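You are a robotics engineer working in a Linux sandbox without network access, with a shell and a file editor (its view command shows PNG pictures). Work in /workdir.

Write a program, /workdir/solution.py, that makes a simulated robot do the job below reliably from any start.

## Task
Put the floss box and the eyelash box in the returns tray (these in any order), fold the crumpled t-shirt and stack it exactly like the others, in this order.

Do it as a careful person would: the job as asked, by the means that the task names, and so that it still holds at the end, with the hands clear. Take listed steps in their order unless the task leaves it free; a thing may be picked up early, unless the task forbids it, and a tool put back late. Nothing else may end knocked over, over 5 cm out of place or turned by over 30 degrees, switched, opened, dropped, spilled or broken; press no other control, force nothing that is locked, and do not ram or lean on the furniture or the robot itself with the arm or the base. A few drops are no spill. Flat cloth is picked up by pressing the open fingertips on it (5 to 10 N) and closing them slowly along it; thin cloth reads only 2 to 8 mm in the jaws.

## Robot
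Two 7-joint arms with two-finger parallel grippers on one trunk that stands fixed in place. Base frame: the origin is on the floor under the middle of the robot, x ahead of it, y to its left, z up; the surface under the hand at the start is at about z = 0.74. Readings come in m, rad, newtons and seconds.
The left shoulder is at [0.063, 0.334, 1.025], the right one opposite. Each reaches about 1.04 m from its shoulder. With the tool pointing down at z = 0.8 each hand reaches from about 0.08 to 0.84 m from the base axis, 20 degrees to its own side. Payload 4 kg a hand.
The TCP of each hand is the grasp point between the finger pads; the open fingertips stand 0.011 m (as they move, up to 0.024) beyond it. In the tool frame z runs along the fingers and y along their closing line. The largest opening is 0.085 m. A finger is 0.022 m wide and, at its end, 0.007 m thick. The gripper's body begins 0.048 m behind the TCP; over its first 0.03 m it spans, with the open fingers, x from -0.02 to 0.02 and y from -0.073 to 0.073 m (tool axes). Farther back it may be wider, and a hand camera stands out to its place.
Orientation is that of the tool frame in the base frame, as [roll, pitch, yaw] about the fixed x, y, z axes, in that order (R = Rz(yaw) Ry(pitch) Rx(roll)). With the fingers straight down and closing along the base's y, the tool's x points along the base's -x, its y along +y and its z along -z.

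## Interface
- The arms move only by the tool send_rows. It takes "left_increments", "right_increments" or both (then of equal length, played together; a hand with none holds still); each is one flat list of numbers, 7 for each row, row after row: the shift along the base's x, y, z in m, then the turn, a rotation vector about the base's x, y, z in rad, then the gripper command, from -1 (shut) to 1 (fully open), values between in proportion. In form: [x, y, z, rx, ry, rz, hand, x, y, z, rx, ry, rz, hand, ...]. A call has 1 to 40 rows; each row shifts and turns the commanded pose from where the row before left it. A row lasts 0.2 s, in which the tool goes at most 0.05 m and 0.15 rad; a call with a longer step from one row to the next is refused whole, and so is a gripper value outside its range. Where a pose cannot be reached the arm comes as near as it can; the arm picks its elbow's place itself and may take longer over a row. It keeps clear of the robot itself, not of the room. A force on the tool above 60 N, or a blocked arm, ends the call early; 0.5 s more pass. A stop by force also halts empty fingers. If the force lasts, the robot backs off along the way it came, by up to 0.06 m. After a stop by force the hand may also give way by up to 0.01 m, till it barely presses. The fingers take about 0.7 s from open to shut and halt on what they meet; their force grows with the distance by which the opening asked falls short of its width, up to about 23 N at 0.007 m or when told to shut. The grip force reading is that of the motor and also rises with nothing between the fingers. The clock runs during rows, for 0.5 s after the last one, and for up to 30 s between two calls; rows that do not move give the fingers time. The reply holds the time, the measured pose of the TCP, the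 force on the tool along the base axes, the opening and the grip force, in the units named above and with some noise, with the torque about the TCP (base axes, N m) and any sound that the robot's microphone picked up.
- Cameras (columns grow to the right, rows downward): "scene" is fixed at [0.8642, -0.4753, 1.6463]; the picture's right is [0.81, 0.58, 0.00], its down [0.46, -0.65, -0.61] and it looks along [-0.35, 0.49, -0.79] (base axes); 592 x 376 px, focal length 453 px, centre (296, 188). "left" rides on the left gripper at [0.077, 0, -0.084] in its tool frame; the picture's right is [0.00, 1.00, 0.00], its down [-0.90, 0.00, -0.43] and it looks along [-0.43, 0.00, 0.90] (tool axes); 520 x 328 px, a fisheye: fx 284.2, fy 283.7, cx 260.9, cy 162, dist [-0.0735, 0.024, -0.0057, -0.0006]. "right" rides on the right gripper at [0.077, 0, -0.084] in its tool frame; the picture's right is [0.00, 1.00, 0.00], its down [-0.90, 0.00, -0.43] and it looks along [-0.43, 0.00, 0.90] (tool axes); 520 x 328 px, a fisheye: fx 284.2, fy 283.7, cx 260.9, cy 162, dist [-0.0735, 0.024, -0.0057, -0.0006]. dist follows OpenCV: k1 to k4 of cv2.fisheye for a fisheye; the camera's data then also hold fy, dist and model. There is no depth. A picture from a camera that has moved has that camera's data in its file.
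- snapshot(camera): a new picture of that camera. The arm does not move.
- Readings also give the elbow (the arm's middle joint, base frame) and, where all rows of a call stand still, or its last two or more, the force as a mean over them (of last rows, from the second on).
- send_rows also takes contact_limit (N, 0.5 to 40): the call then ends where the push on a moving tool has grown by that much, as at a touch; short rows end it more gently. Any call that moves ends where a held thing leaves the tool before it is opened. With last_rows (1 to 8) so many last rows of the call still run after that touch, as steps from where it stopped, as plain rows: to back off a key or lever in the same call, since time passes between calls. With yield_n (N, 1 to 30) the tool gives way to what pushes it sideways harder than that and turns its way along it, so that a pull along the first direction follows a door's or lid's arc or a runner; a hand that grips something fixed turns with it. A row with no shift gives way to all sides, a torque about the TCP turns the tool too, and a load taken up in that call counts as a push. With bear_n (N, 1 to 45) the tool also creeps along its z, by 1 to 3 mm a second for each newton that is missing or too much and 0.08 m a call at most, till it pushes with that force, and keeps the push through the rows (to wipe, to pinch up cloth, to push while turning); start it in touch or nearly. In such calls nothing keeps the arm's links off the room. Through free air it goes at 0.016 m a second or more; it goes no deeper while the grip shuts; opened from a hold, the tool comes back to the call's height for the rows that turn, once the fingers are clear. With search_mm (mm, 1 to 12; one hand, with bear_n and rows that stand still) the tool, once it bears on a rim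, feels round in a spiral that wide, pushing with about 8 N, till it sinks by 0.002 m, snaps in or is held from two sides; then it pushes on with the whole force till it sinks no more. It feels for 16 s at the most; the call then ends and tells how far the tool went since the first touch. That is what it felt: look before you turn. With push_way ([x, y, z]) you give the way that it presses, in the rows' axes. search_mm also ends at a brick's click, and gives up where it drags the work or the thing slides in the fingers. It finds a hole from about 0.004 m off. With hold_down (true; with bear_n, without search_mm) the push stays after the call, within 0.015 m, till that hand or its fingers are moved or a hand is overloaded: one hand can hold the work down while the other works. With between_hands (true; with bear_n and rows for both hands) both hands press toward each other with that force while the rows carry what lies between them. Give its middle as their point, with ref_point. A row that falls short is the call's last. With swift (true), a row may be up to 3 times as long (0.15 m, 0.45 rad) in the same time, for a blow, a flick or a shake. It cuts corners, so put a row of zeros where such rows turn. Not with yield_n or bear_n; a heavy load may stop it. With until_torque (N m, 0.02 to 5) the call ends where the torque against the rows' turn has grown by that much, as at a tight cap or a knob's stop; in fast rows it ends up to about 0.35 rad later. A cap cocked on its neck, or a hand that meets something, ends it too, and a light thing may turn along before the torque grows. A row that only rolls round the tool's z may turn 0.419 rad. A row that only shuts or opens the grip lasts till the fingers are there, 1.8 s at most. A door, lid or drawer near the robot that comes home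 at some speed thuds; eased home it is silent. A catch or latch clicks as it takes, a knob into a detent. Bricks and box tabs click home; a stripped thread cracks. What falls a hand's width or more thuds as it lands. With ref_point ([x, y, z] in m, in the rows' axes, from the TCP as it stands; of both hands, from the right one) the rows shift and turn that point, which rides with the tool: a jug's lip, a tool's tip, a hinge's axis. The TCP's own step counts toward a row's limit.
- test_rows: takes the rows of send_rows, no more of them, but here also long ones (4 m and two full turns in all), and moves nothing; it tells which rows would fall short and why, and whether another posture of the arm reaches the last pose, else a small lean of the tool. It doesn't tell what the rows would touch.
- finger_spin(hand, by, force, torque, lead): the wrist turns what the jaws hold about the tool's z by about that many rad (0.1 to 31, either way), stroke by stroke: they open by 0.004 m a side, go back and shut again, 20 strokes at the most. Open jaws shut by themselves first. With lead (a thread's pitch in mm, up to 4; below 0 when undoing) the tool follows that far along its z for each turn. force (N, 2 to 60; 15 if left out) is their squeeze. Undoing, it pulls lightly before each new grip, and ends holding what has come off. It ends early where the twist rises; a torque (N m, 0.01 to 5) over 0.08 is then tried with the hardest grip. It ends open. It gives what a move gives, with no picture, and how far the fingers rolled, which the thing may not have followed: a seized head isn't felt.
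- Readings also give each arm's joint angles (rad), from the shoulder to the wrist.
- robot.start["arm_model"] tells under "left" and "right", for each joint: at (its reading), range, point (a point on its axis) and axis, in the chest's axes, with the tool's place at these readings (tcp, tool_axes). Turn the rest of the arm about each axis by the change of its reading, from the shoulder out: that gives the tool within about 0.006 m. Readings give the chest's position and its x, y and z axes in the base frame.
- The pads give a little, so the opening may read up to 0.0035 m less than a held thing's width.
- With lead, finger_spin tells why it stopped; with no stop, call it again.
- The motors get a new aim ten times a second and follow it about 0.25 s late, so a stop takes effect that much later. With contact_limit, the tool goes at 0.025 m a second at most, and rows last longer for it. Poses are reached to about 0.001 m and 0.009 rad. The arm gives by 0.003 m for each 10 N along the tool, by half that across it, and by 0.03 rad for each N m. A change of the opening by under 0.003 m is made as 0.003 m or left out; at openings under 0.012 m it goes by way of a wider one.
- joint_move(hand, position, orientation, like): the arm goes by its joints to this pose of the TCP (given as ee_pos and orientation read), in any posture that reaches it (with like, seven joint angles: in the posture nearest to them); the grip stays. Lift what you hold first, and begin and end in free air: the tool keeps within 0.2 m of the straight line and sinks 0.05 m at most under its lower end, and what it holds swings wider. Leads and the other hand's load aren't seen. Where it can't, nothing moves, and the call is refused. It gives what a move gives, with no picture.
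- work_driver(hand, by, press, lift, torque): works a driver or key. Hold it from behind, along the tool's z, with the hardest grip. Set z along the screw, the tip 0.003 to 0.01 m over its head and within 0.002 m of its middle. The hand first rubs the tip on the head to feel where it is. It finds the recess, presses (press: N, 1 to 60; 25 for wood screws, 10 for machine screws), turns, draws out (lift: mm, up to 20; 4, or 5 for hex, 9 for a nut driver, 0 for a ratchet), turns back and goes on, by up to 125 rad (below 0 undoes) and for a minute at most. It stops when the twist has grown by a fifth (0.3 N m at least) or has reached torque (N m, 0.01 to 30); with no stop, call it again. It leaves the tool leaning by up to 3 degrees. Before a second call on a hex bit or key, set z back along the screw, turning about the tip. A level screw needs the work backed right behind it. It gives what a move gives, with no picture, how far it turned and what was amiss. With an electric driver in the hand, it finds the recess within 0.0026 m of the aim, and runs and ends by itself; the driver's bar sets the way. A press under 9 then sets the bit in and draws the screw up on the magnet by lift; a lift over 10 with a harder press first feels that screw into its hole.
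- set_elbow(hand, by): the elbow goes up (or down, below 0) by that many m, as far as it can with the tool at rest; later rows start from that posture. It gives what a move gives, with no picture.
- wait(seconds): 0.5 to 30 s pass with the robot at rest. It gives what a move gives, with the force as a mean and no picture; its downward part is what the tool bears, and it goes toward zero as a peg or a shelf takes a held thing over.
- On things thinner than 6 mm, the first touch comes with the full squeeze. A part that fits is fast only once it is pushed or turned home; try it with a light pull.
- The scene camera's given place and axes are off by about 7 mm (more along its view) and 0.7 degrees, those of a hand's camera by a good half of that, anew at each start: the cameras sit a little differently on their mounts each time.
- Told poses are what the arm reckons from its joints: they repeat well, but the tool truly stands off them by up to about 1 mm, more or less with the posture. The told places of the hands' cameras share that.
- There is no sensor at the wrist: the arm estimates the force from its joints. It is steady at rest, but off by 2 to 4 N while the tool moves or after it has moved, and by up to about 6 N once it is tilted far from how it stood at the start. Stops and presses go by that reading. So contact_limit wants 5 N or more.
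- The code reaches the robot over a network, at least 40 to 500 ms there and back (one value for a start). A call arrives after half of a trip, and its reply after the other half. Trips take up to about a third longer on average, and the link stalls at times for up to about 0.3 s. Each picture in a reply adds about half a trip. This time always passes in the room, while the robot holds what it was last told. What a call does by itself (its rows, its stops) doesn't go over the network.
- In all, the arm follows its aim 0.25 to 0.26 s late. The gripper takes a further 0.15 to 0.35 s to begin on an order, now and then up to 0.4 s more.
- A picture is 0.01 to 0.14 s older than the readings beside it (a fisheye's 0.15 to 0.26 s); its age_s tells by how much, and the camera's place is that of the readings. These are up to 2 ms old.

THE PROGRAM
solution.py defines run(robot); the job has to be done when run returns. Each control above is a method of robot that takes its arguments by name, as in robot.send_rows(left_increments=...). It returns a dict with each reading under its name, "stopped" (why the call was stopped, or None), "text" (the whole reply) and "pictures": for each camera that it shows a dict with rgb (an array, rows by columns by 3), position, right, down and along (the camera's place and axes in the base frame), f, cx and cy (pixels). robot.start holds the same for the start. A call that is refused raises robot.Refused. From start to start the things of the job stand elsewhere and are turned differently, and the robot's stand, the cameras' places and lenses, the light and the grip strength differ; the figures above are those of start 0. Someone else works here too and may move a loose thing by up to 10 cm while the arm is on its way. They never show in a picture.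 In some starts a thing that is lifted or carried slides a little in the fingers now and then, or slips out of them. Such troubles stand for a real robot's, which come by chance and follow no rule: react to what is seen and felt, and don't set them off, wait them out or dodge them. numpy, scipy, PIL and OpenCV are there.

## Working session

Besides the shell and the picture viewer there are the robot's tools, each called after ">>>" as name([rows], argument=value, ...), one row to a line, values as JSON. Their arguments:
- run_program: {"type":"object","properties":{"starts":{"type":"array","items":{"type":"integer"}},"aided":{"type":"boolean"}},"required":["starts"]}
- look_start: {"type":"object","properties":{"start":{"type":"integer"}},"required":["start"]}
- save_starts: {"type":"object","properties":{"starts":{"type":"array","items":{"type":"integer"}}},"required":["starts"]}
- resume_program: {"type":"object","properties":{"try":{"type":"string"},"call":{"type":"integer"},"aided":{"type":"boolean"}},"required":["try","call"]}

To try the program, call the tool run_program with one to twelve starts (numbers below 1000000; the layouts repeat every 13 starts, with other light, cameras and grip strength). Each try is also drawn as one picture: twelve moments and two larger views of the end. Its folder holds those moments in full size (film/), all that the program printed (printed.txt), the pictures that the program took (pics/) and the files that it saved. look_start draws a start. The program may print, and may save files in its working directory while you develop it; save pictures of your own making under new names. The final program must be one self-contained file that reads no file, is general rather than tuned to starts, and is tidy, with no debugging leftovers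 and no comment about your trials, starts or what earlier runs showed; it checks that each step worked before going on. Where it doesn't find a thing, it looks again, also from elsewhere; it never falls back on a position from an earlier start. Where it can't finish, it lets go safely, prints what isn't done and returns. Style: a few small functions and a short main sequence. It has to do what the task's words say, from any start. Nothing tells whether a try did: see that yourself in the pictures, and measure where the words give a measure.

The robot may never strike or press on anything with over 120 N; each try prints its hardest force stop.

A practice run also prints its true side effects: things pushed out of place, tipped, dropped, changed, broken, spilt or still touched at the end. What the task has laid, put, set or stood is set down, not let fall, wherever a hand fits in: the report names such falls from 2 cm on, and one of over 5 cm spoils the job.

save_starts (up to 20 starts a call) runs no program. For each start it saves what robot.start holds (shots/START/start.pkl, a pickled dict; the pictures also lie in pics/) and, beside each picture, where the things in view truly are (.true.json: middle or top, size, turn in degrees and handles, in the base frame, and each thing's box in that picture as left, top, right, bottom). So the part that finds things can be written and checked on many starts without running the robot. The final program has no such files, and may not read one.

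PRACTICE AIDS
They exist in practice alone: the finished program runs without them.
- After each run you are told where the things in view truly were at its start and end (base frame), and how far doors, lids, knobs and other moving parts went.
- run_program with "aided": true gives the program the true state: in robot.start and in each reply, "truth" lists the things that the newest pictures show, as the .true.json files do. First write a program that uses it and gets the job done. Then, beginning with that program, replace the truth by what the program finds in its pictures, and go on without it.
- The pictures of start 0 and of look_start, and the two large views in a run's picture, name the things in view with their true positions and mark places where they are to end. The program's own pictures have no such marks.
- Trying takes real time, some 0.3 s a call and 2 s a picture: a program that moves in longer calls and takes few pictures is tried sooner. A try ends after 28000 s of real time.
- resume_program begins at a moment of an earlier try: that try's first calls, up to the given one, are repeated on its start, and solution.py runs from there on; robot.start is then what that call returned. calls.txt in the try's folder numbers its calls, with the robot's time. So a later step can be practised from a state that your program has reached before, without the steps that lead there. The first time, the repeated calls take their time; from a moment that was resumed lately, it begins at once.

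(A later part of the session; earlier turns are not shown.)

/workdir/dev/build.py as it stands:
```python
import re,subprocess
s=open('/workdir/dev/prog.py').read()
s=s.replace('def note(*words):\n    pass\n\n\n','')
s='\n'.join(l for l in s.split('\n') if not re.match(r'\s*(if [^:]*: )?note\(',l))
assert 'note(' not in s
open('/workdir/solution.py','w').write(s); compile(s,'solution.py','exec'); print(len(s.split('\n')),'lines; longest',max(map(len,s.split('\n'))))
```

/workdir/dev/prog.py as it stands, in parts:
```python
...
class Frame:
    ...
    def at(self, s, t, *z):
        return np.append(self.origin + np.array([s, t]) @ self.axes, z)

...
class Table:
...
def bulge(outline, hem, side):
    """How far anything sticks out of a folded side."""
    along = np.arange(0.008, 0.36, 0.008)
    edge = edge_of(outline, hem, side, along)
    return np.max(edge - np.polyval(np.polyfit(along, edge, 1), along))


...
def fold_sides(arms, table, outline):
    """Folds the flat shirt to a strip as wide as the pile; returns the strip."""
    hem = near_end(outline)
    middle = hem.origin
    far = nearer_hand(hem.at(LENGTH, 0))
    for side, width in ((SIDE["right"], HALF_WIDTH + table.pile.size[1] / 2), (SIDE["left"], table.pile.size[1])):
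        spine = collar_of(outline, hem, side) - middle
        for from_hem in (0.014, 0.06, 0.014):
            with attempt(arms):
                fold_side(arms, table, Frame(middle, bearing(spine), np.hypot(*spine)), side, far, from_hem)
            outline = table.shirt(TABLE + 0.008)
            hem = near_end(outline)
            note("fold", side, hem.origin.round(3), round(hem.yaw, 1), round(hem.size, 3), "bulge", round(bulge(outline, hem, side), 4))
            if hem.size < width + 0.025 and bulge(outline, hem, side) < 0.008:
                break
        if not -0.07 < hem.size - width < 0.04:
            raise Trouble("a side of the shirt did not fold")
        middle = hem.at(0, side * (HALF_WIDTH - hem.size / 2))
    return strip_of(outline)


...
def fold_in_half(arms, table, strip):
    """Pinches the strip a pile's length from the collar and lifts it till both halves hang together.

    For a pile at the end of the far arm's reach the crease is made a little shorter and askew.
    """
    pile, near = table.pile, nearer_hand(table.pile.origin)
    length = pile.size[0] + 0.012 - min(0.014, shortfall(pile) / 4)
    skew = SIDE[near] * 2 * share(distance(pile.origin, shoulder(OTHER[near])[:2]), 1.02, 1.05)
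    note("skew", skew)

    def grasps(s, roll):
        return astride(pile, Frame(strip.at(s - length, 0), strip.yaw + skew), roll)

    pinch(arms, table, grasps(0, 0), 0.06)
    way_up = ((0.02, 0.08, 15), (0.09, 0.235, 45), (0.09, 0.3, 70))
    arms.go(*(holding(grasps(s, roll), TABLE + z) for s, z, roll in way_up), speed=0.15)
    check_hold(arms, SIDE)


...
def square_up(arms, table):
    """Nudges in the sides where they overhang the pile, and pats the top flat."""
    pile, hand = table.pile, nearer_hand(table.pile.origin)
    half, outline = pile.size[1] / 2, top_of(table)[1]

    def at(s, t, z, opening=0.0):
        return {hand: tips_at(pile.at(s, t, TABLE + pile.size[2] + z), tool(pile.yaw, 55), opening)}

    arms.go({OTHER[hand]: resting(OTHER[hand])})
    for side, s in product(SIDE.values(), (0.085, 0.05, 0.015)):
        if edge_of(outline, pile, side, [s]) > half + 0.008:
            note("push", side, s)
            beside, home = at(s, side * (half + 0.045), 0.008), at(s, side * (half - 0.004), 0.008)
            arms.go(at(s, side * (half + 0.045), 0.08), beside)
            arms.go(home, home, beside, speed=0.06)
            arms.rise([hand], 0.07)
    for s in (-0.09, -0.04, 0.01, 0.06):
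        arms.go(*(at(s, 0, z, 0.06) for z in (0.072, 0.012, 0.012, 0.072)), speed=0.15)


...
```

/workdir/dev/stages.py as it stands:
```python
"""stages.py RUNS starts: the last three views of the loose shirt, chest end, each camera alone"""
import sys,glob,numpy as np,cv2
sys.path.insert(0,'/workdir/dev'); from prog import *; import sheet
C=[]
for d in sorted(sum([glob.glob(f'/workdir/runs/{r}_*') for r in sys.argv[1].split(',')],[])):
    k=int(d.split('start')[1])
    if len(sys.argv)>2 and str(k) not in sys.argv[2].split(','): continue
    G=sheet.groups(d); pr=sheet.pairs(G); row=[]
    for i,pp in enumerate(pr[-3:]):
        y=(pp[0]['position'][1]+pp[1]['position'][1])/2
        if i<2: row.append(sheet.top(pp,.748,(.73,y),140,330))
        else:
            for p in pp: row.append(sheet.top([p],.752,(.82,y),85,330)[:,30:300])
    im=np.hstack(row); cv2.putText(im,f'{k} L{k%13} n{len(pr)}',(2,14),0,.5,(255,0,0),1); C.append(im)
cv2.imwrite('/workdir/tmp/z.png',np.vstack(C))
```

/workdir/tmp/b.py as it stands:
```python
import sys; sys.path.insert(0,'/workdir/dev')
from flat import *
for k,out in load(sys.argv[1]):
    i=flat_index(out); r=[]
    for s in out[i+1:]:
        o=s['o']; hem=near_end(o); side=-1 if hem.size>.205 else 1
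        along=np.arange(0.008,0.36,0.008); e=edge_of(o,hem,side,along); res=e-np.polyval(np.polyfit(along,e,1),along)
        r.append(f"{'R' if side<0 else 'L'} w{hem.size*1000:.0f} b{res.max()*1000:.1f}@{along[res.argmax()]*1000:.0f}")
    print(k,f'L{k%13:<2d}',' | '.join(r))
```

```bash
cd /workdir && cat >> dev/necks.txt <<'E'
868 0.853 -0.436
869 0.907 -0.374
870 0.902 -0.394
871 0.925 -0.303
872 0.912 -0.39
873 0.957 -0.237
874 0.977 -0.304
875 0.935 -0.371
876 0.908 -0.353
877 0.899 -0.294
878 0.921 -0.306
879 0.97 -0.305
E
python3 dev/judge.py 058; python3 tmp/b.py 058
```

```text
868 L10 r size 227x201 (-2,+12) edges collar -11 fold +9 left +7 right +5 neck 94,12 off own middle 11 hull 0.87 out [10, 10] W fold/mid/shoulder [161, 183, 195]
869 L11 r size 232x197 (+3,+8) edges collar +1 fold +2 left +13 right -5 neck 100,3 off own middle -6 hull 0.90 out [11, 4] W fold/mid/shoulder [167, 181, 195]
870 L12 r size 224x177 (-5,-12) edges collar -16 fold +11 left -10 right -2 neck 87,-2 off own middle 2 hull 0.93 out [3, 4] W fold/mid/shoulder [160, 170, 175]
871 L0  r size 232x192 (+3,+3) edges collar +3 fold -0 left +7 right -4 neck 105,8 off own middle 2 hull 0.90 out [10, 6] W fold/mid/shoulder [160, 175, 191]
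872 L1  r size 232x189 (+3,-0) edges collar -8 fold +10 left -0 right -0 neck 98,-10 off own middle -10 hull 0.90 out [8, 6] W fold/mid/shoulder [159, 178, 182]
873 L2  r size 237x200 (+8,+11) edges collar +7 fold +1 left +5 right +6 neck 107,-14 off own middle -13 hull 0.88 out [14, 4] W fold/mid/shoulder [162, 183, 185]
874 L3  r size 240x186 (+11,-3) edges collar -1 fold +12 left -6 right +3 neck 115,-18 off own middle -13 hull 0.87 out [3, 10] W fold/mid/shoulder [160, 176, 179]
875 L4  r size 218x205 (-11,+16) edges collar -14 fold +3 left +6 right +10 neck 84,17 off own middle 19 hull 0.88 out [9, 5] W fold/mid/shoulder [162, 190, 199]
876 L5  r size 230x197 (+1,+8) edges collar +2 fold -1 left +6 right +2 neck 100,-10 off own middle -12 hull 0.90 out [3, 8] W fold/mid/shoulder [161, 189, 186]
877 L6  l size 230x201 (+1,+12) edges collar -11 fold +13 left +17 right -4 neck 98,9 off own middle -2 hull 0.87 out [21, 6] W fold/mid/shoulder [166, 176, 194]
878 L7  r size 228x189 (-1,+0) edges collar -2 fold +1 left +4 right -4 neck 100,1 off own middle -3 hull 0.92 out [6, 7] W fold/mid/shoulder [162, 176, 188]
879 L8  r size 235x201 (+6,+12) edges collar +8 fold -2 left -0 right +12 neck 105,20 off own middle 26 hull 0.90 out [7, 6] W fold/mid/shoulder [168, 188, 198]
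868 L10 R w240 b2.4@216 | L w162 b2.3@240
869 L11 R w231 b3.0@144 | L w153 b4.8@336
870 L12 R w247 b1.6@256 | L w159 b1.4@256
871 L0  R w239 b2.1@272 | L w146 b3.3@152
872 L1  R w244 b3.5@208 | L w163 b2.0@232
873 L2  R w241 b2.4@216 | L w173 b2.9@176
874 L3  R w238 b9.8@352 | R w220 b4.4@176 | L w140 b2.9@176
875 L4  R w244 b2.2@184 | L w170 b1.6@240
876 L5  R w242 b2.1@40 | L w174 b1.6@128
877 L6  R w247 b2.4@264 | L w168 b1.7@160
878 L7  R w237 b1.9@32 | L w168 b2.4@152
879 L8  R w248 b2.8@232 | L w179 b1.6@88
```

View /workdir/tmp/z.png

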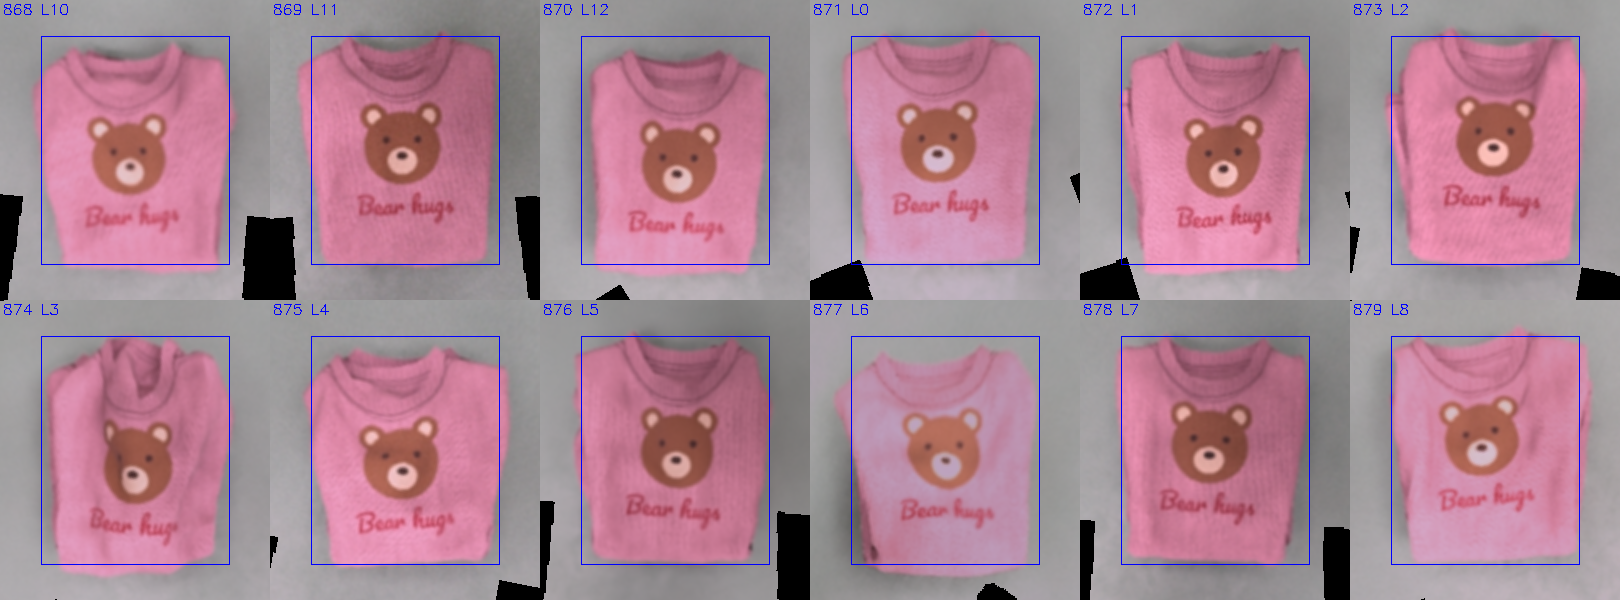

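```bash
cd /workdir && python3 dev/stages.py 058 874,877,879 && cp tmp/z.png tmp/z0.png && python3 dev/pre.py 058 874,877,879,875,873,868; for k in 877 879 875; do tail -24 runs/058_start$k/calls.txt | awk '{printf "%s:%s%s ",$1,$2,substr($4,1,2)}'; echo; done
```

```text
170:307.5se 171:309.2se 172:314.9se 173:319.2se 174:324.2se 175:326.4wa 176:328.8se 177:330.3se 178:333.0se 179:336.8se 180:337.1sn 181:340.2se 182:343.8se 183:346.9se 184:348.1se 185:349.7se 186:352.6se 187:353.8se 188:356.7se 189:358.9se 190:361.0se 191:363.1se 192:366.4se 193:366.7sn 
127:237.2se 128:239.4se 129:241.9se 130:245.9se 131:246.1sn 132:247.0se 133:249.7se 134:252.6se 135:253.6se 136:254.9se 137:258.1se 138:259.8se 139:262.2se 140:265.1se 141:266.3se 142:267.4se 143:270.2se 144:271.4se 145:274.1se 146:276.3se 147:278.4se 148:280.5se 149:283.3se 150:283.4sn 
124:250.1se 125:254.6se 126:256.9wa 127:259.4se 128:261.7se 129:263.6se 130:268.2se 131:268.5sn 132:269.6se 133:272.2se 134:275.2se 135:276.3se 136:278.8se 137:282.5se 138:284.4se 139:285.9se 140:289.0se 141:290.3se 142:293.2se 143:295.4se 144:297.6se 145:299.7se 146:302.0se 147:302.3sn 
```

View /workdir/runs/058_start877/film.png

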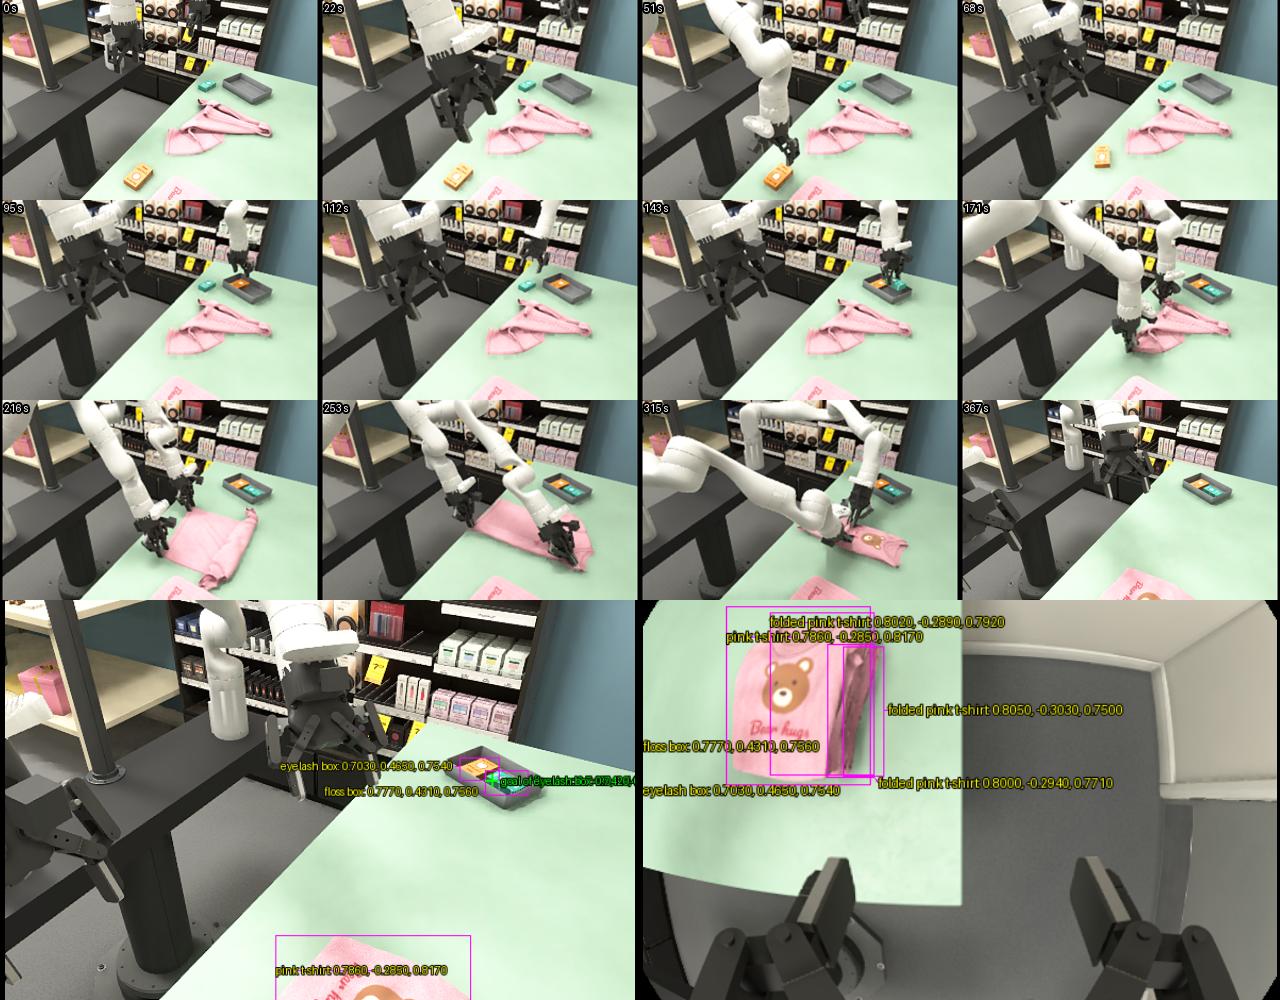

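View /workdir/tmp/z0.png

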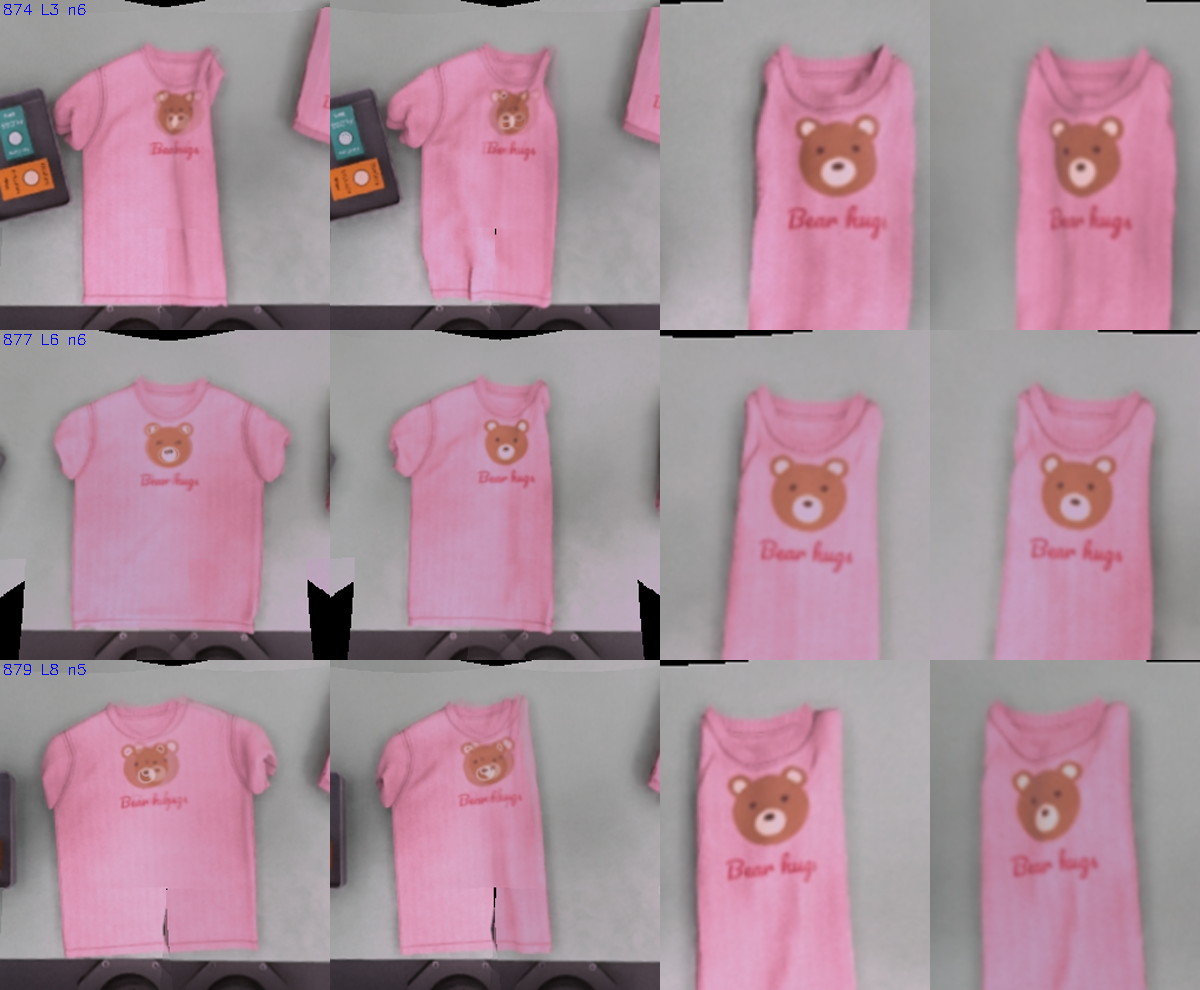

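View /workdir/tmp/z.png

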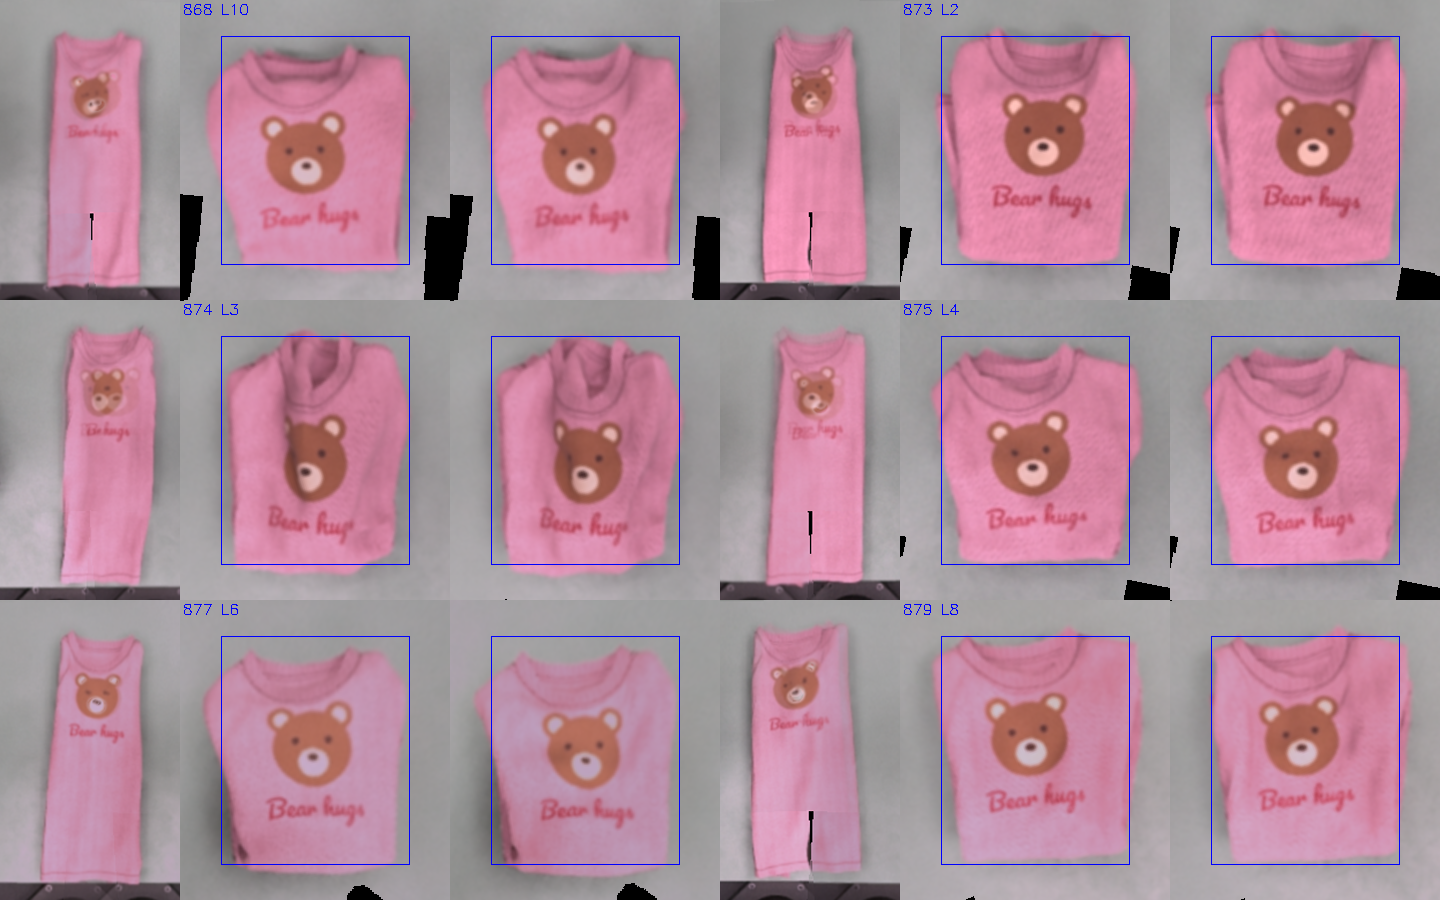

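```bash
cd /workdir && cp dev/prog.py dev/prog_v12.py && python3 - <<'E'
s=open('dev/prog.py').read()
def rep(a,b):
    global s
    assert s.count(a)==1,a
    s=s.replace(a,b)
rep('bulge(outline, hem, side) < 0.008','bulge(outline, hem, side) < 0.013')
rep('SIDE[near] * 2 * share','SIDE[near] * 1.5 * share')
rep('at(s, side * (half + 0.045), 0.008), at(s, side * (half - 0.004), 0.008)','at(s, side * (half + 0.045), -0.002), at(s, side * (half - 0.004), 0.006)')
open('dev/prog.py','w').write(s)
E
python3 dev/build.py && cp solution.py dev/sol_059.py && diff dev/sol_057.py solution.py
```

```text
976 lines; longest 119
840c840
<             if hem.size < width + 0.025 and bulge(outline, hem, side) < 0.008:
---
>             if hem.size < width + 0.025 and bulge(outline, hem, side) < 0.013:
884c884
<     skew = SIDE[near] * 2 * share(distance(pile.origin, shoulder(OTHER[near])[:2]), 1.02, 1.05)
---
>     skew = SIDE[near] * 1.5 * share(distance(pile.origin, shoulder(OTHER[near])[:2]), 1.02, 1.05)
931c931
<             beside, home = at(s, side * (half + 0.045), 0.008), at(s, side * (half - 0.004), 0.008)
---
>             beside, home = at(s, side * (half + 0.045), -0.002), at(s, side * (half - 0.004), 0.006)
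```

>>> run_program(starts=[880,881,882,883,884,885,886,887,888,889,890,891], aided=false)

```text
start 880: the program ran to its end; ended at 269 s after 146 calls; force stops 0; side effects: none; picture: runs/059_start880/film.png
truly, at the start (base frame, m): floss box middle [0.563, 0.392, 0.752], turned 8.0 degrees; returns top [0.753, 0.48, 0.744], turned -81.0 degrees; eyelash box middle [0.567, -0.233, 0.75], turned 164.0 degrees; pink t-shirt middle [0.652, 0.161, 0.752], its own corners (two of the hem, then the upper outer ends) [[0.773, 0.264, 0.763], [0.6, 0.148, 0.771], [0.666, -0.083, 0.741], [0.511, 0.209, 0.753]], the middle of its top edge [0.708, 0.166, 0.742], 41% lying open; returns tray middle [0.753, 0.48, 0.76], turned -81.0 degrees
truly, at the end (base frame, m): floss box middle [0.794, 0.489, 0.756], turned 99.0 degrees; returns top [0.753, 0.48, 0.744], turned -81.0 degrees; eyelash box middle [0.712, 0.476, 0.754], turned -171.0 degrees; pink t-shirt middle [0.84, -0.285, 0.818], its own corners (two of the hem, then the upper outer ends) [[0.875, -0.214, 0.804], [0.925, -0.259, 0.804], [0.884, -0.29, 0.834], [0.87, -0.268, 0.823]], the middle of its top edge [0.925, -0.204, 0.804], 26% lying open; folded pink t-shirt middle [0.838, -0.265, 0.792], turned -52.0 degrees; folded pink t-shirt middle [0.842, -0.272, 0.771], turned -54.0 degrees; folded pink t-shirt middle [0.85, -0.273, 0.75], turned -57.0 degrees; returns tray middle [0.753, 0.48, 0.76], turned -81.0 degrees

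start 881: the program ran to its end; ended at 279 s after 146 calls; force stops 0; side effects: none; picture: runs/059_start881/film.png
truly, at the start (base frame, m): floss box middle [0.578, 0.235, 0.752], turned -15.0 degrees; returns top [0.739, 0.258, 0.744], turned -108.0 degrees; eyelash box middle [0.573, -0.362, 0.75], turned 164.0 degrees; pink t-shirt middle [0.743, -0.013, 0.752], its own corners (two of the hem, then the upper outer ends) [[0.876, 0.074, 0.763], [0.69, -0.019, 0.771], [0.726, -0.257, 0.741], [0.61, 0.053, 0.753]], the middle of its top edge [0.799, -0.015, 0.742], 42% lying open
truly, at the end (base frame, m): floss box middle [0.775, 0.246, 0.756], turned 72.0 degrees; returns top [0.739, 0.258, 0.744], turned -108.0 degrees; eyelash box middle [0.701, 0.272, 0.754], turned -18.0 degrees; pink t-shirt middle [0.759, -0.454, 0.816], its own corners (two of the hem, then the upper outer ends) [[0.837, -0.389, 0.804], [0.841, -0.494, 0.804], [0.781, -0.431, 0.817], [0.787, -0.449, 0.823]], the middle of its top edge [0.866, -0.448, 0.804], 26% lying open; folded pink t-shirt middle [0.761, -0.456, 0.792], turned -85.0 degrees; folded pink t-shirt middle [0.761, -0.452, 0.771], turned -84.0 degrees; folded pink t-shirt middle [0.768, -0.459, 0.75], turned -87.0 degrees; returns tray middle [0.739, 0.258, 0.76], turned -108.0 degrees

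start 882: the program ran to its end; ended at 273 s after 146 calls; force stops 0; side effects: none; picture: runs/059_start882/film.png
truly, at the start (base frame, m): floss box middle [0.565, 0.236, 0.752], turned 15.0 degrees; returns top [0.745, 0.4, 0.744], turned -109.0 degrees; eyelash box middle [0.614, -0.287, 0.75], turned -179.0 degrees; pink t-shirt middle [0.701, 0.024, 0.752], its own corners (two of the hem, then the upper outer ends) [[0.836, 0.109, 0.762], [0.648, 0.019, 0.771], [0.68, -0.219, 0.741], [0.568, 0.092, 0.753]], the middle of its top edge [0.757, 0.022, 0.742], 42% lying open; returns tray middle [0.745, 0.4, 0.76], turned -109.0 degrees
truly, at the end (base frame, m): floss box middle [0.785, 0.385, 0.756], turned 70.0 degrees; returns top [0.745, 0.4, 0.744], turned -109.0 degrees; eyelash box middle [0.706, 0.414, 0.754], turned -19.0 degrees; pink t-shirt middle [0.799, -0.366, 0.816], its own corners (two of the hem, then the upper outer ends) [[0.874, -0.324, 0.804], [0.885, -0.391, 0.807], [0.866, -0.345, 0.809], [0.852, -0.411, 0.82]], the middle of its top edge [0.908, -0.353, 0.804], 26% lying open; folded pink t-shirt middle [0.808, -0.368, 0.792], turned -95.0 degrees; folded pink t-shirt middle [0.806, -0.371, 0.771], turned -93.0 degrees; folded pink t-shirt middle [0.812, -0.379, 0.75], turned -96.0 degrees; returns tray middle [0.745, 0.4, 0.76], turned -109.0 degrees

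start 883: the program ran to its end; ended at 314 s after 140 calls; force stops 0; side effects: none; picture: runs/059_start883/film.png
truly, at the start (base frame, m): floss box middle [0.604, 0.231, 0.752], turned -15.0 degrees; returns top [0.728, 0.4, 0.744], turned -92.0 degrees; eyelash box middle [0.571, -0.399, 0.75], turned 153.0 degrees; pink t-shirt middle [0.658, 0.046, 0.752], its own corners (two of the hem, then the upper outer ends) [[0.799, 0.119, 0.763], [0.604, 0.045, 0.771], [0.617, -0.196, 0.741], [0.532, 0.124, 0.753]], the middle of its top edge [0.713, 0.039, 0.742], 42% lying open; folded pink t-shirt middle [0.829, -0.346, 0.792], turned -122.0 degrees; returns tray middle [0.728, 0.4, 0.76], turned -92.0 degrees; folded pink t-shirt middle [0.826, -0.341, 0.771], turned -121.0 degrees; folded pink t-shirt middle [0.828, -0.349, 0.75], turned -123.0 degrees
truly, at the end (base frame, m): floss box middle [0.772, 0.399, 0.756], turned 87.0 degrees; returns top [0.728, 0.4, 0.744], turned -92.0 degrees; eyelash box middle [0.69, 0.402, 0.754], turned 177.0 degrees; pink t-shirt middle [0.807, -0.336, 0.817], its own corners (two of the hem, then the upper outer ends) [[0.917, -0.339, 0.806], [0.866, -0.398, 0.808], [0.829, -0.348, 0.815], [0.836, -0.397, 0.816]], the middle of its top edge [0.904, -0.39, 0.804], 26% lying open; folded pink t-shirt middle [0.83, -0.346, 0.792], turned -122.0 degrees; folded pink t-shirt middle [0.826, -0.341, 0.771], turned -121.0 degrees; folded pink t-shirt middle [0.828, -0.349, 0.75], turned -123.0 degrees; returns tray middle [0.728, 0.4, 0.76], turned -92.0 degrees

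start 884: the program ran to its end; ended at 285 s after 150 calls; force stops 0; side effects: none; picture: runs/059_start884/film.png
truly, at the start (base frame, m): floss box middle [0.592, 0.32, 0.752], turned 15.0 degrees; returns top [0.767, 0.358, 0.744], turned -89.0 degrees; eyelash box middle [0.583, -0.277, 0.75], turned -165.0 degrees; pink t-shirt middle [0.746, 0.118, 0.752], its own corners (two of the hem, then the upper outer ends) [[0.893, 0.18, 0.762], [0.693, 0.121, 0.771], [0.688, -0.119, 0.741], [0.626, 0.206, 0.753]], the middle of its top edge [0.801, 0.107, 0.742], 42% lying open; folded pink t-shirt middle [0.824, -0.273, 0.792], turned -111.0 degrees; folded pink t-shirt middle [0.821, -0.273, 0.771], turned -110.0 degrees; folded pink t-shirt middle [0.825, -0.278, 0.75], turned -112.0 degrees
truly, at the end (base frame, m): floss box middle [0.807, 0.359, 0.756], turned 90.0 degrees; returns top [0.767, 0.358, 0.744], turned -89.0 degrees; eyelash box middle [0.726, 0.358, 0.754], turned 180.0 degrees; pink t-shirt middle [0.814, -0.273, 0.815], its own corners (two of the hem, then the upper outer ends) [[0.911, -0.263, 0.806], [0.878, -0.346, 0.809], [0.834, -0.271, 0.82], [0.854, -0.322, 0.818]], the middle of its top edge [0.919, -0.311, 0.804], 28% lying open; folded pink t-shirt middle [0.824, -0.273, 0.792], turned -111.0 degrees; folded pink t-shirt middle [0.822, -0.273, 0.771], turned -110.0 degrees; folded pink t-shirt middle [0.825, -0.278, 0.75], turned -112.0 degrees; returns tray middle [0.767, 0.358, 0.76], turned -89.0 degrees

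start 885: the program ran to its end; ended at 268 s after 143 calls; force stops 0; side effects: none; picture: runs/059_start885/film.png
truly, at the start (base frame, m): floss box middle [0.56, 0.291, 0.752], turned -7.0 degrees; returns top [0.754, 0.329, 0.744], turned -75.0 degrees; eyelash box middle [0.607, -0.238, 0.75], turned 172.0 degrees; pink t-shirt middle [0.715, 0.03, 0.752], its own corners (two of the hem, then the upper outer ends) [[0.812, 0.156, 0.763], [0.667, 0.007, 0.771], [0.78, -0.206, 0.741], [0.568, 0.048, 0.753]], the middle of its top edge [0.769, 0.047, 0.742], 42% lying open; returns tray middle [0.754, 0.329, 0.76], turned -75.0 degrees
truly, at the end (base frame, m): floss box middle [0.789, 0.343, 0.756], turned 105.0 degrees; returns top [0.754, 0.329, 0.744], turned -75.0 degrees; eyelash box middle [0.712, 0.32, 0.754], turned -164.0 degrees; pink t-shirt middle [0.807, -0.349, 0.816], its own corners (two of the hem, then the upper outer ends) [[0.875, -0.308, 0.816], [0.873, -0.403, 0.808], [0.844, -0.358, 0.812], [0.858, -0.402, 0.818]], the middle of its top edge [0.923, -0.365, 0.804], 29% lying open; folded pink t-shirt middle [0.821, -0.352, 0.792], turned -107.0 degrees; folded pink t-shirt middle [0.819, -0.355, 0.771], turned -106.0 degrees; folded pink t-shirt middle [0.823, -0.36, 0.75], turned -108.0 degrees; returns tray middle [0.754, 0.329, 0.76], turned -75.0 degrees

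start 886: the program ran to its end; ended at 296 s after 153 calls; force stops 0; side effects: none; picture: runs/059_start886/film.png
truly, at the start (base frame, m): floss box middle [0.573, 0.348, 0.752], turned 25.0 degrees; returns top [0.758, 0.358, 0.744], turned -56.0 degrees; eyelash box middle [0.572, -0.317, 0.75], turned -167.0 degrees; pink t-shirt middle [0.672, 0.094, 0.752], its own corners (two of the hem, then the upper outer ends) [[0.812, 0.171, 0.763], [0.619, 0.092, 0.771], [0.637, -0.148, 0.741], [0.544, 0.169, 0.753]], the middle of its top edge [0.728, 0.088, 0.742], 42% lying open
truly, at the end (base frame, m): floss box middle [0.792, 0.382, 0.756], turned 124.0 degrees; returns top [0.758, 0.358, 0.744], turned -56.0 degrees; eyelash box middle [0.726, 0.339, 0.754], turned -145.0 degrees; pink t-shirt middle [0.834, -0.25, 0.817], its own corners (two of the hem, then the upper outer ends) [[0.902, -0.184, 0.804], [0.912, -0.28, 0.808], [0.866, -0.221, 0.826], [0.881, -0.273, 0.822]], the middle of its top edge [0.939, -0.235, 0.804], 26% lying open; folded pink t-shirt middle [0.849, -0.242, 0.792], turned -80.0 degrees; folded pink t-shirt middle [0.849, -0.237, 0.771], turned -79.0 degrees; folded pink t-shirt middle [0.857, -0.242, 0.75], turned -81.0 degrees; returns tray middle [0.758, 0.358, 0.76], turned -56.0 degrees
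Trying again: the eyelash box is not in the fingers

start 887: the program ran to its end; ended at 281 s after 140 calls; force stops 0; side effects: none; picture: runs/059_start887/film.png
truly, at the start (base frame, m): floss box middle [0.562, 0.297, 0.752], turned -5.0 degrees; returns top [0.746, 0.31, 0.744], turned -76.0 degrees; eyelash box middle [0.604, -0.387, 0.75], turned -173.0 degrees; pink t-shirt middle [0.701, 0.046, 0.752], its own corners (two of the hem, then the upper outer ends) [[0.856, 0.083, 0.762], [0.649, 0.058, 0.771], [0.603, -0.178, 0.741], [0.597, 0.153, 0.753]], the middle of its top edge [0.753, 0.026, 0.742], 42% lying open; returns tray middle [0.746, 0.31, 0.76], turned -76.0 degrees
truly, at the end (base frame, m): floss box middle [0.784, 0.321, 0.756], turned 104.0 degrees; returns top [0.746, 0.31, 0.744], turned -76.0 degrees; eyelash box middle [0.706, 0.301, 0.754], turned -166.0 degrees; pink t-shirt middle [0.861, -0.253, 0.816], its own corners (two of the hem, then the upper outer ends) [[0.946, -0.229, 0.804], [0.92, -0.312, 0.811], [0.923, -0.281, 0.828], [0.928, -0.266, 0.811]], the middle of its top edge [0.95, -0.274, 0.804], 27% lying open; folded pink t-shirt middle [0.872, -0.253, 0.792], turned -107.0 degrees; folded pink t-shirt middle [0.869, -0.257, 0.771], turned -106.0 degrees; folded pink t-shirt middle [0.873, -0.262, 0.75], turned -108.0 degrees; returns tray middle [0.746, 0.31, 0.76], turned -76.0 degrees

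start 888: the program ran to its end; ended at 295 s after 158 calls; force stops 0; side effects: none; picture: runs/059_start888/film.png
truly, at the start (base frame, m): floss box middle [0.588, 0.247, 0.752], turned -18.0 degrees; returns top [0.753, 0.304, 0.744], turned -64.0 degrees; eyelash box middle [0.616, -0.31, 0.75], turned 159.0 degrees; pink t-shirt middle [0.743, 0.032, 0.752], its own corners (two of the hem, then the upper outer ends) [[0.894, 0.083, 0.762], [0.69, 0.04, 0.771], [0.666, -0.2, 0.741], [0.63, 0.129, 0.753]], the middle of its top edge [0.797, 0.017, 0.742], 42% lying open; returns tray middle [0.753, 0.304, 0.76], turned -64.0 degrees
truly, at the end (base frame, m): floss box middle [0.79, 0.324, 0.756], turned 116.0 degrees; returns top [0.753, 0.304, 0.744], turned -64.0 degrees; eyelash box middle [0.717, 0.291, 0.754], turned -154.0 degrees; pink t-shirt middle [0.842, -0.408, 0.817], its own corners (two of the hem, then the upper outer ends) [[0.922, -0.301, 0.808], [0.905, -0.395, 0.812], [0.868, -0.458, 0.833], [0.895, -0.414, 0.812]], the middle of its top edge [0.944, -0.37, 0.804], 27% lying open; folded pink t-shirt middle [0.856, -0.404, 0.792], turned -79.0 degrees; folded pink t-shirt middle [0.856, -0.399, 0.771], turned -78.0 degrees; folded pink t-shirt middle [0.864, -0.403, 0.75], turned -81.0 degrees; returns tray middle [0.753, 0.304, 0.76], turned -64.0 degrees
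Trying again: the fingers did not get round the eyelash box

start 889: the program ran to its end; ended at 263 s after 126 calls; force stops 0; side effects: none; picture: runs/059_start889/film.png
truly, at the start (base frame, m): floss box middle [0.583, 0.322, 0.752], turned -11.0 degrees; returns top [0.747, 0.352, 0.744], turned -57.0 degrees; eyelash box middle [0.573, -0.231, 0.75], turned -143.0 degrees; pink t-shirt middle [0.677, 0.02, 0.752], its own corners (two of the hem, then the upper outer ends) [[0.791, 0.131, 0.763], [0.626, 0.004, 0.771], [0.708, -0.222, 0.741], [0.533, 0.058, 0.753]], the middle of its top edge [0.732, 0.03, 0.742], 42% lying open; returns tray middle [0.747, 0.352, 0.76], turned -57.0 degrees; folded pink t-shirt middle [0.808, -0.348, 0.792], turned -87.0 degrees; folded pink t-shirt middle [0.809, -0.345, 0.771], turned -86.0 degrees
truly, at the end (base frame, m): floss box middle [0.78, 0.376, 0.756], turned 123.0 degrees; returns top [0.747, 0.352, 0.744], turned -57.0 degrees; eyelash box middle [0.712, 0.332, 0.754], turned -147.0 degrees; pink t-shirt middle [0.796, -0.354, 0.817], its own corners (two of the hem, then the upper outer ends) [[0.886, -0.287, 0.806], [0.88, -0.371, 0.804], [0.857, -0.336, 0.812], [0.82, -0.403, 0.824]], the middle of its top edge [0.908, -0.362, 0.804], 25% lying open; folded pink t-shirt middle [0.808, -0.348, 0.792], turned -87.0 degrees; folded pink t-shirt middle [0.809, -0.345, 0.771], turned -86.0 degrees; folded pink t-shirt middle [0.816, -0.352, 0.75], turned -89.0 degrees; returns tray middle [0.747, 0.352, 0.76], turned -57.0 degrees

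start 890: the program ran to its end; ended at 262 s after 137 calls; force stops 0; side effects: none; picture: runs/059_start890/film.png
truly, at the start (base frame, m): floss box middle [0.574, 0.383, 0.752], turned -17.0 degrees; returns top [0.742, 0.448, 0.744], turned -115.0 degrees; eyelash box middle [0.598, -0.225, 0.75], turned 175.0 degrees; pink t-shirt middle [0.707, 0.141, 0.752], its own corners (two of the hem, then the upper outer ends) [[0.858, 0.189, 0.762], [0.654, 0.148, 0.771], [0.628, -0.091, 0.741], [0.595, 0.238, 0.753]], the middle of its top edge [0.761, 0.125, 0.742], 42% lying open; returns tray middle [0.742, 0.448, 0.76], turned -115.0 degrees
truly, at the end (base frame, m): floss box middle [0.776, 0.434, 0.756], turned 65.0 degrees; returns top [0.742, 0.448, 0.744], turned -115.0 degrees; eyelash box middle [0.703, 0.466, 0.754], turned -25.0 degrees; pink t-shirt middle [0.793, -0.289, 0.817], its own corners (two of the hem, then the upper outer ends) [[0.873, -0.244, 0.804], [0.848, -0.328, 0.807], [0.849, -0.275, 0.81], [0.842, -0.329, 0.82]], the middle of its top edge [0.903, -0.298, 0.804], 28% lying open; folded pink t-shirt middle [0.802, -0.289, 0.792], turned -98.0 degrees; folded pink t-shirt middle [0.8, -0.294, 0.771], turned -97.0 degrees; folded pink t-shirt middle [0.805, -0.303, 0.75], turned -99.0 degrees; returns tray middle [0.742, 0.448, 0.76], turned -115.0 degrees

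start 891: the program ran to its end; ended at 257 s after 159 calls; force stops 0; side effects: none; picture: runs/059_start891/film.png
truly, at the start (base frame, m): floss box middle [0.569, 0.292, 0.752], turned -9.0 degrees; returns top [0.726, 0.322, 0.744], turned -91.0 degrees; eyelash box middle [0.625, -0.354, 0.75], turned -159.0 degrees; pink t-shirt middle [0.698, 0.085, 0.752], its own corners (two of the hem, then the upper outer ends) [[0.841, 0.155, 0.763], [0.645, 0.086, 0.771], [0.652, -0.155, 0.741], [0.574, 0.167, 0.753]], the middle of its top edge [0.754, 0.077, 0.742], 42% lying open; returns tray middle [0.726, 0.322, 0.76], turned -91.0 degrees
truly, at the end (base frame, m): floss box middle [0.8, 0.395, 0.752], turned 15.0 degrees; returns top [0.922, 0.398, 0.744], turned -75.0 degrees; eyelash box middle [0.883, 0.385, 0.754], turned -164.0 degrees; pink t-shirt middle [0.698, 0.085, 0.752], its own corners (two of the hem, then the upper outer ends) [[0.841, 0.155, 0.763], [0.645, 0.086, 0.771], [0.652, -0.155, 0.741], [0.574, 0.167, 0.753]], the middle of its top edge [0.754, 0.077, 0.742], 42% lying open
Trying again: the floss box is not in the fingers
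Trying again: the fingers did not get round the floss box
Trying again: the fingers did not get round the floss box
Trying again: the fingers did not get round the floss box
Trying again: a hand did not reach its place
Trying again: the floss box has gone from under the hand
Trying again: the floss box has gone from under the hand
Not done: floss box into the tray, t-shirt folded and stacked (the floss box did not get into the tray)
```

```bash
cd /workdir; tail -n 15 dev/necks.txt; cat dev/judge.py; ls runs | tail -n 15; cmp solution.py dev/sol_059.py && echo same
```

```text
865 0.902 -0.293
866 0.954 -0.312
867 0.932 -0.221
868 0.853 -0.436
869 0.907 -0.374
870 0.902 -0.394
871 0.925 -0.303
872 0.912 -0.39
873 0.957 -0.237
874 0.977 -0.304
875 0.935 -0.371
876 0.908 -0.353
877 0.899 -0.294
878 0.921 -0.306
879 0.97 -0.305
"""judge.py RUN: last top view of each unaided try in the true frame of the pile; necks from dev/necks.txt"""
import sys,glob,numpy as np,cv2
sys.path.insert(0,'/workdir/dev'); from prog import *; from exp import PILE; import sheet
N={int(l.split()[0]):[float(x) for x in l.split()[1:]] for l in open('/workdir/dev/necks.txt') if l.strip()}
C=[]
for r in sys.argv[1:]:
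  for d in sorted(glob.glob(f'/workdir/runs/{r}_*')):
    k=int(d.split('start')[1]); G=sheet.groups(d); last=G[-1]; h=last['f_'].split('_')[-1][:-4]
    v=View(last,mount_error([p for p in G if p['f_'].endswith(h+'.png')][:4])); n=N.get(k,[0,0]); p=n[2:] or PILE[k%13]
    pile=Frame(p[:2],p[2],(.229,.189)); c=v.flat(.82); o=outlines((cloth(c)>.55)&(pile.gap(GRID)<.06))[0]; l=1000*pile.local(o); lo,hi=l.min(0),l.max(0)
    neck=1000*pile.local(n[:2]); sz=hi-lo
    E=[edge_of(o,pile,sd,np.arange(-.1,.085,.004))*1000 for sd in (1,-1)]; hull=area(cv2.convexHull(o.astype(np.float32))[:,0])/np.prod(rectangle(o).size-RES)
    print(f'{k} L{k%13:<2d} {h[0]} size {sz[0]:.0f}x{sz[1]:.0f} ({sz[0]-229:+.0f},{sz[1]-189:+.0f}) edges collar {hi[0]-114.5:+.0f} fold {-lo[0]-114.5:+.0f} left {hi[1]-94.5:+.0f} right {-lo[1]-94.5:+.0f} neck {neck[0]:.0f},{neck[1]:.0f} off own middle {neck[1]-(lo[1]+hi[1])/2:.0f} hull {hull:.2f} out {[round(e.max()-np.median(e)) for e in E]} W fold/mid/shoulder {[round((E[0]+E[1])[i]) for i in (3,22,41)]}')
    g=np.stack(np.mgrid[0.15:-0.15:300j,0.135:-0.135:270j],-1)@pile.axes+pile.origin; m=((g-ORIGIN)/RES)[...,::-1].astype(np.float32)
    im=np.clip(np.nan_to_num(cv2.remap(np.ascontiguousarray(c[...,2::-1]),m,None,cv2.INTER_CUBIC))*160,0,255).astype(np.uint8)
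    cv2.rectangle(im,(135-94,150-114),(135+94,150+114),(255,0,0),1); cv2.putText(im,f'{k} L{k%13}',(2,14),0,.5,(255,0,0),1); C.append(im)
C+=[C[0]*0]*(-len(C)%6); cv2.imwrite('/workdir/tmp/z.png',np.vstack([np.hstack(C[i:i+6]) for i in range(0,len(C),6)]))
058_start877
058_start878
058_start879
059_start880
059_start881
059_start882
059_start883
059_start884
059_start885
059_start886
059_start887
059_start888
059_start889
059_start890
059_start891
same
```

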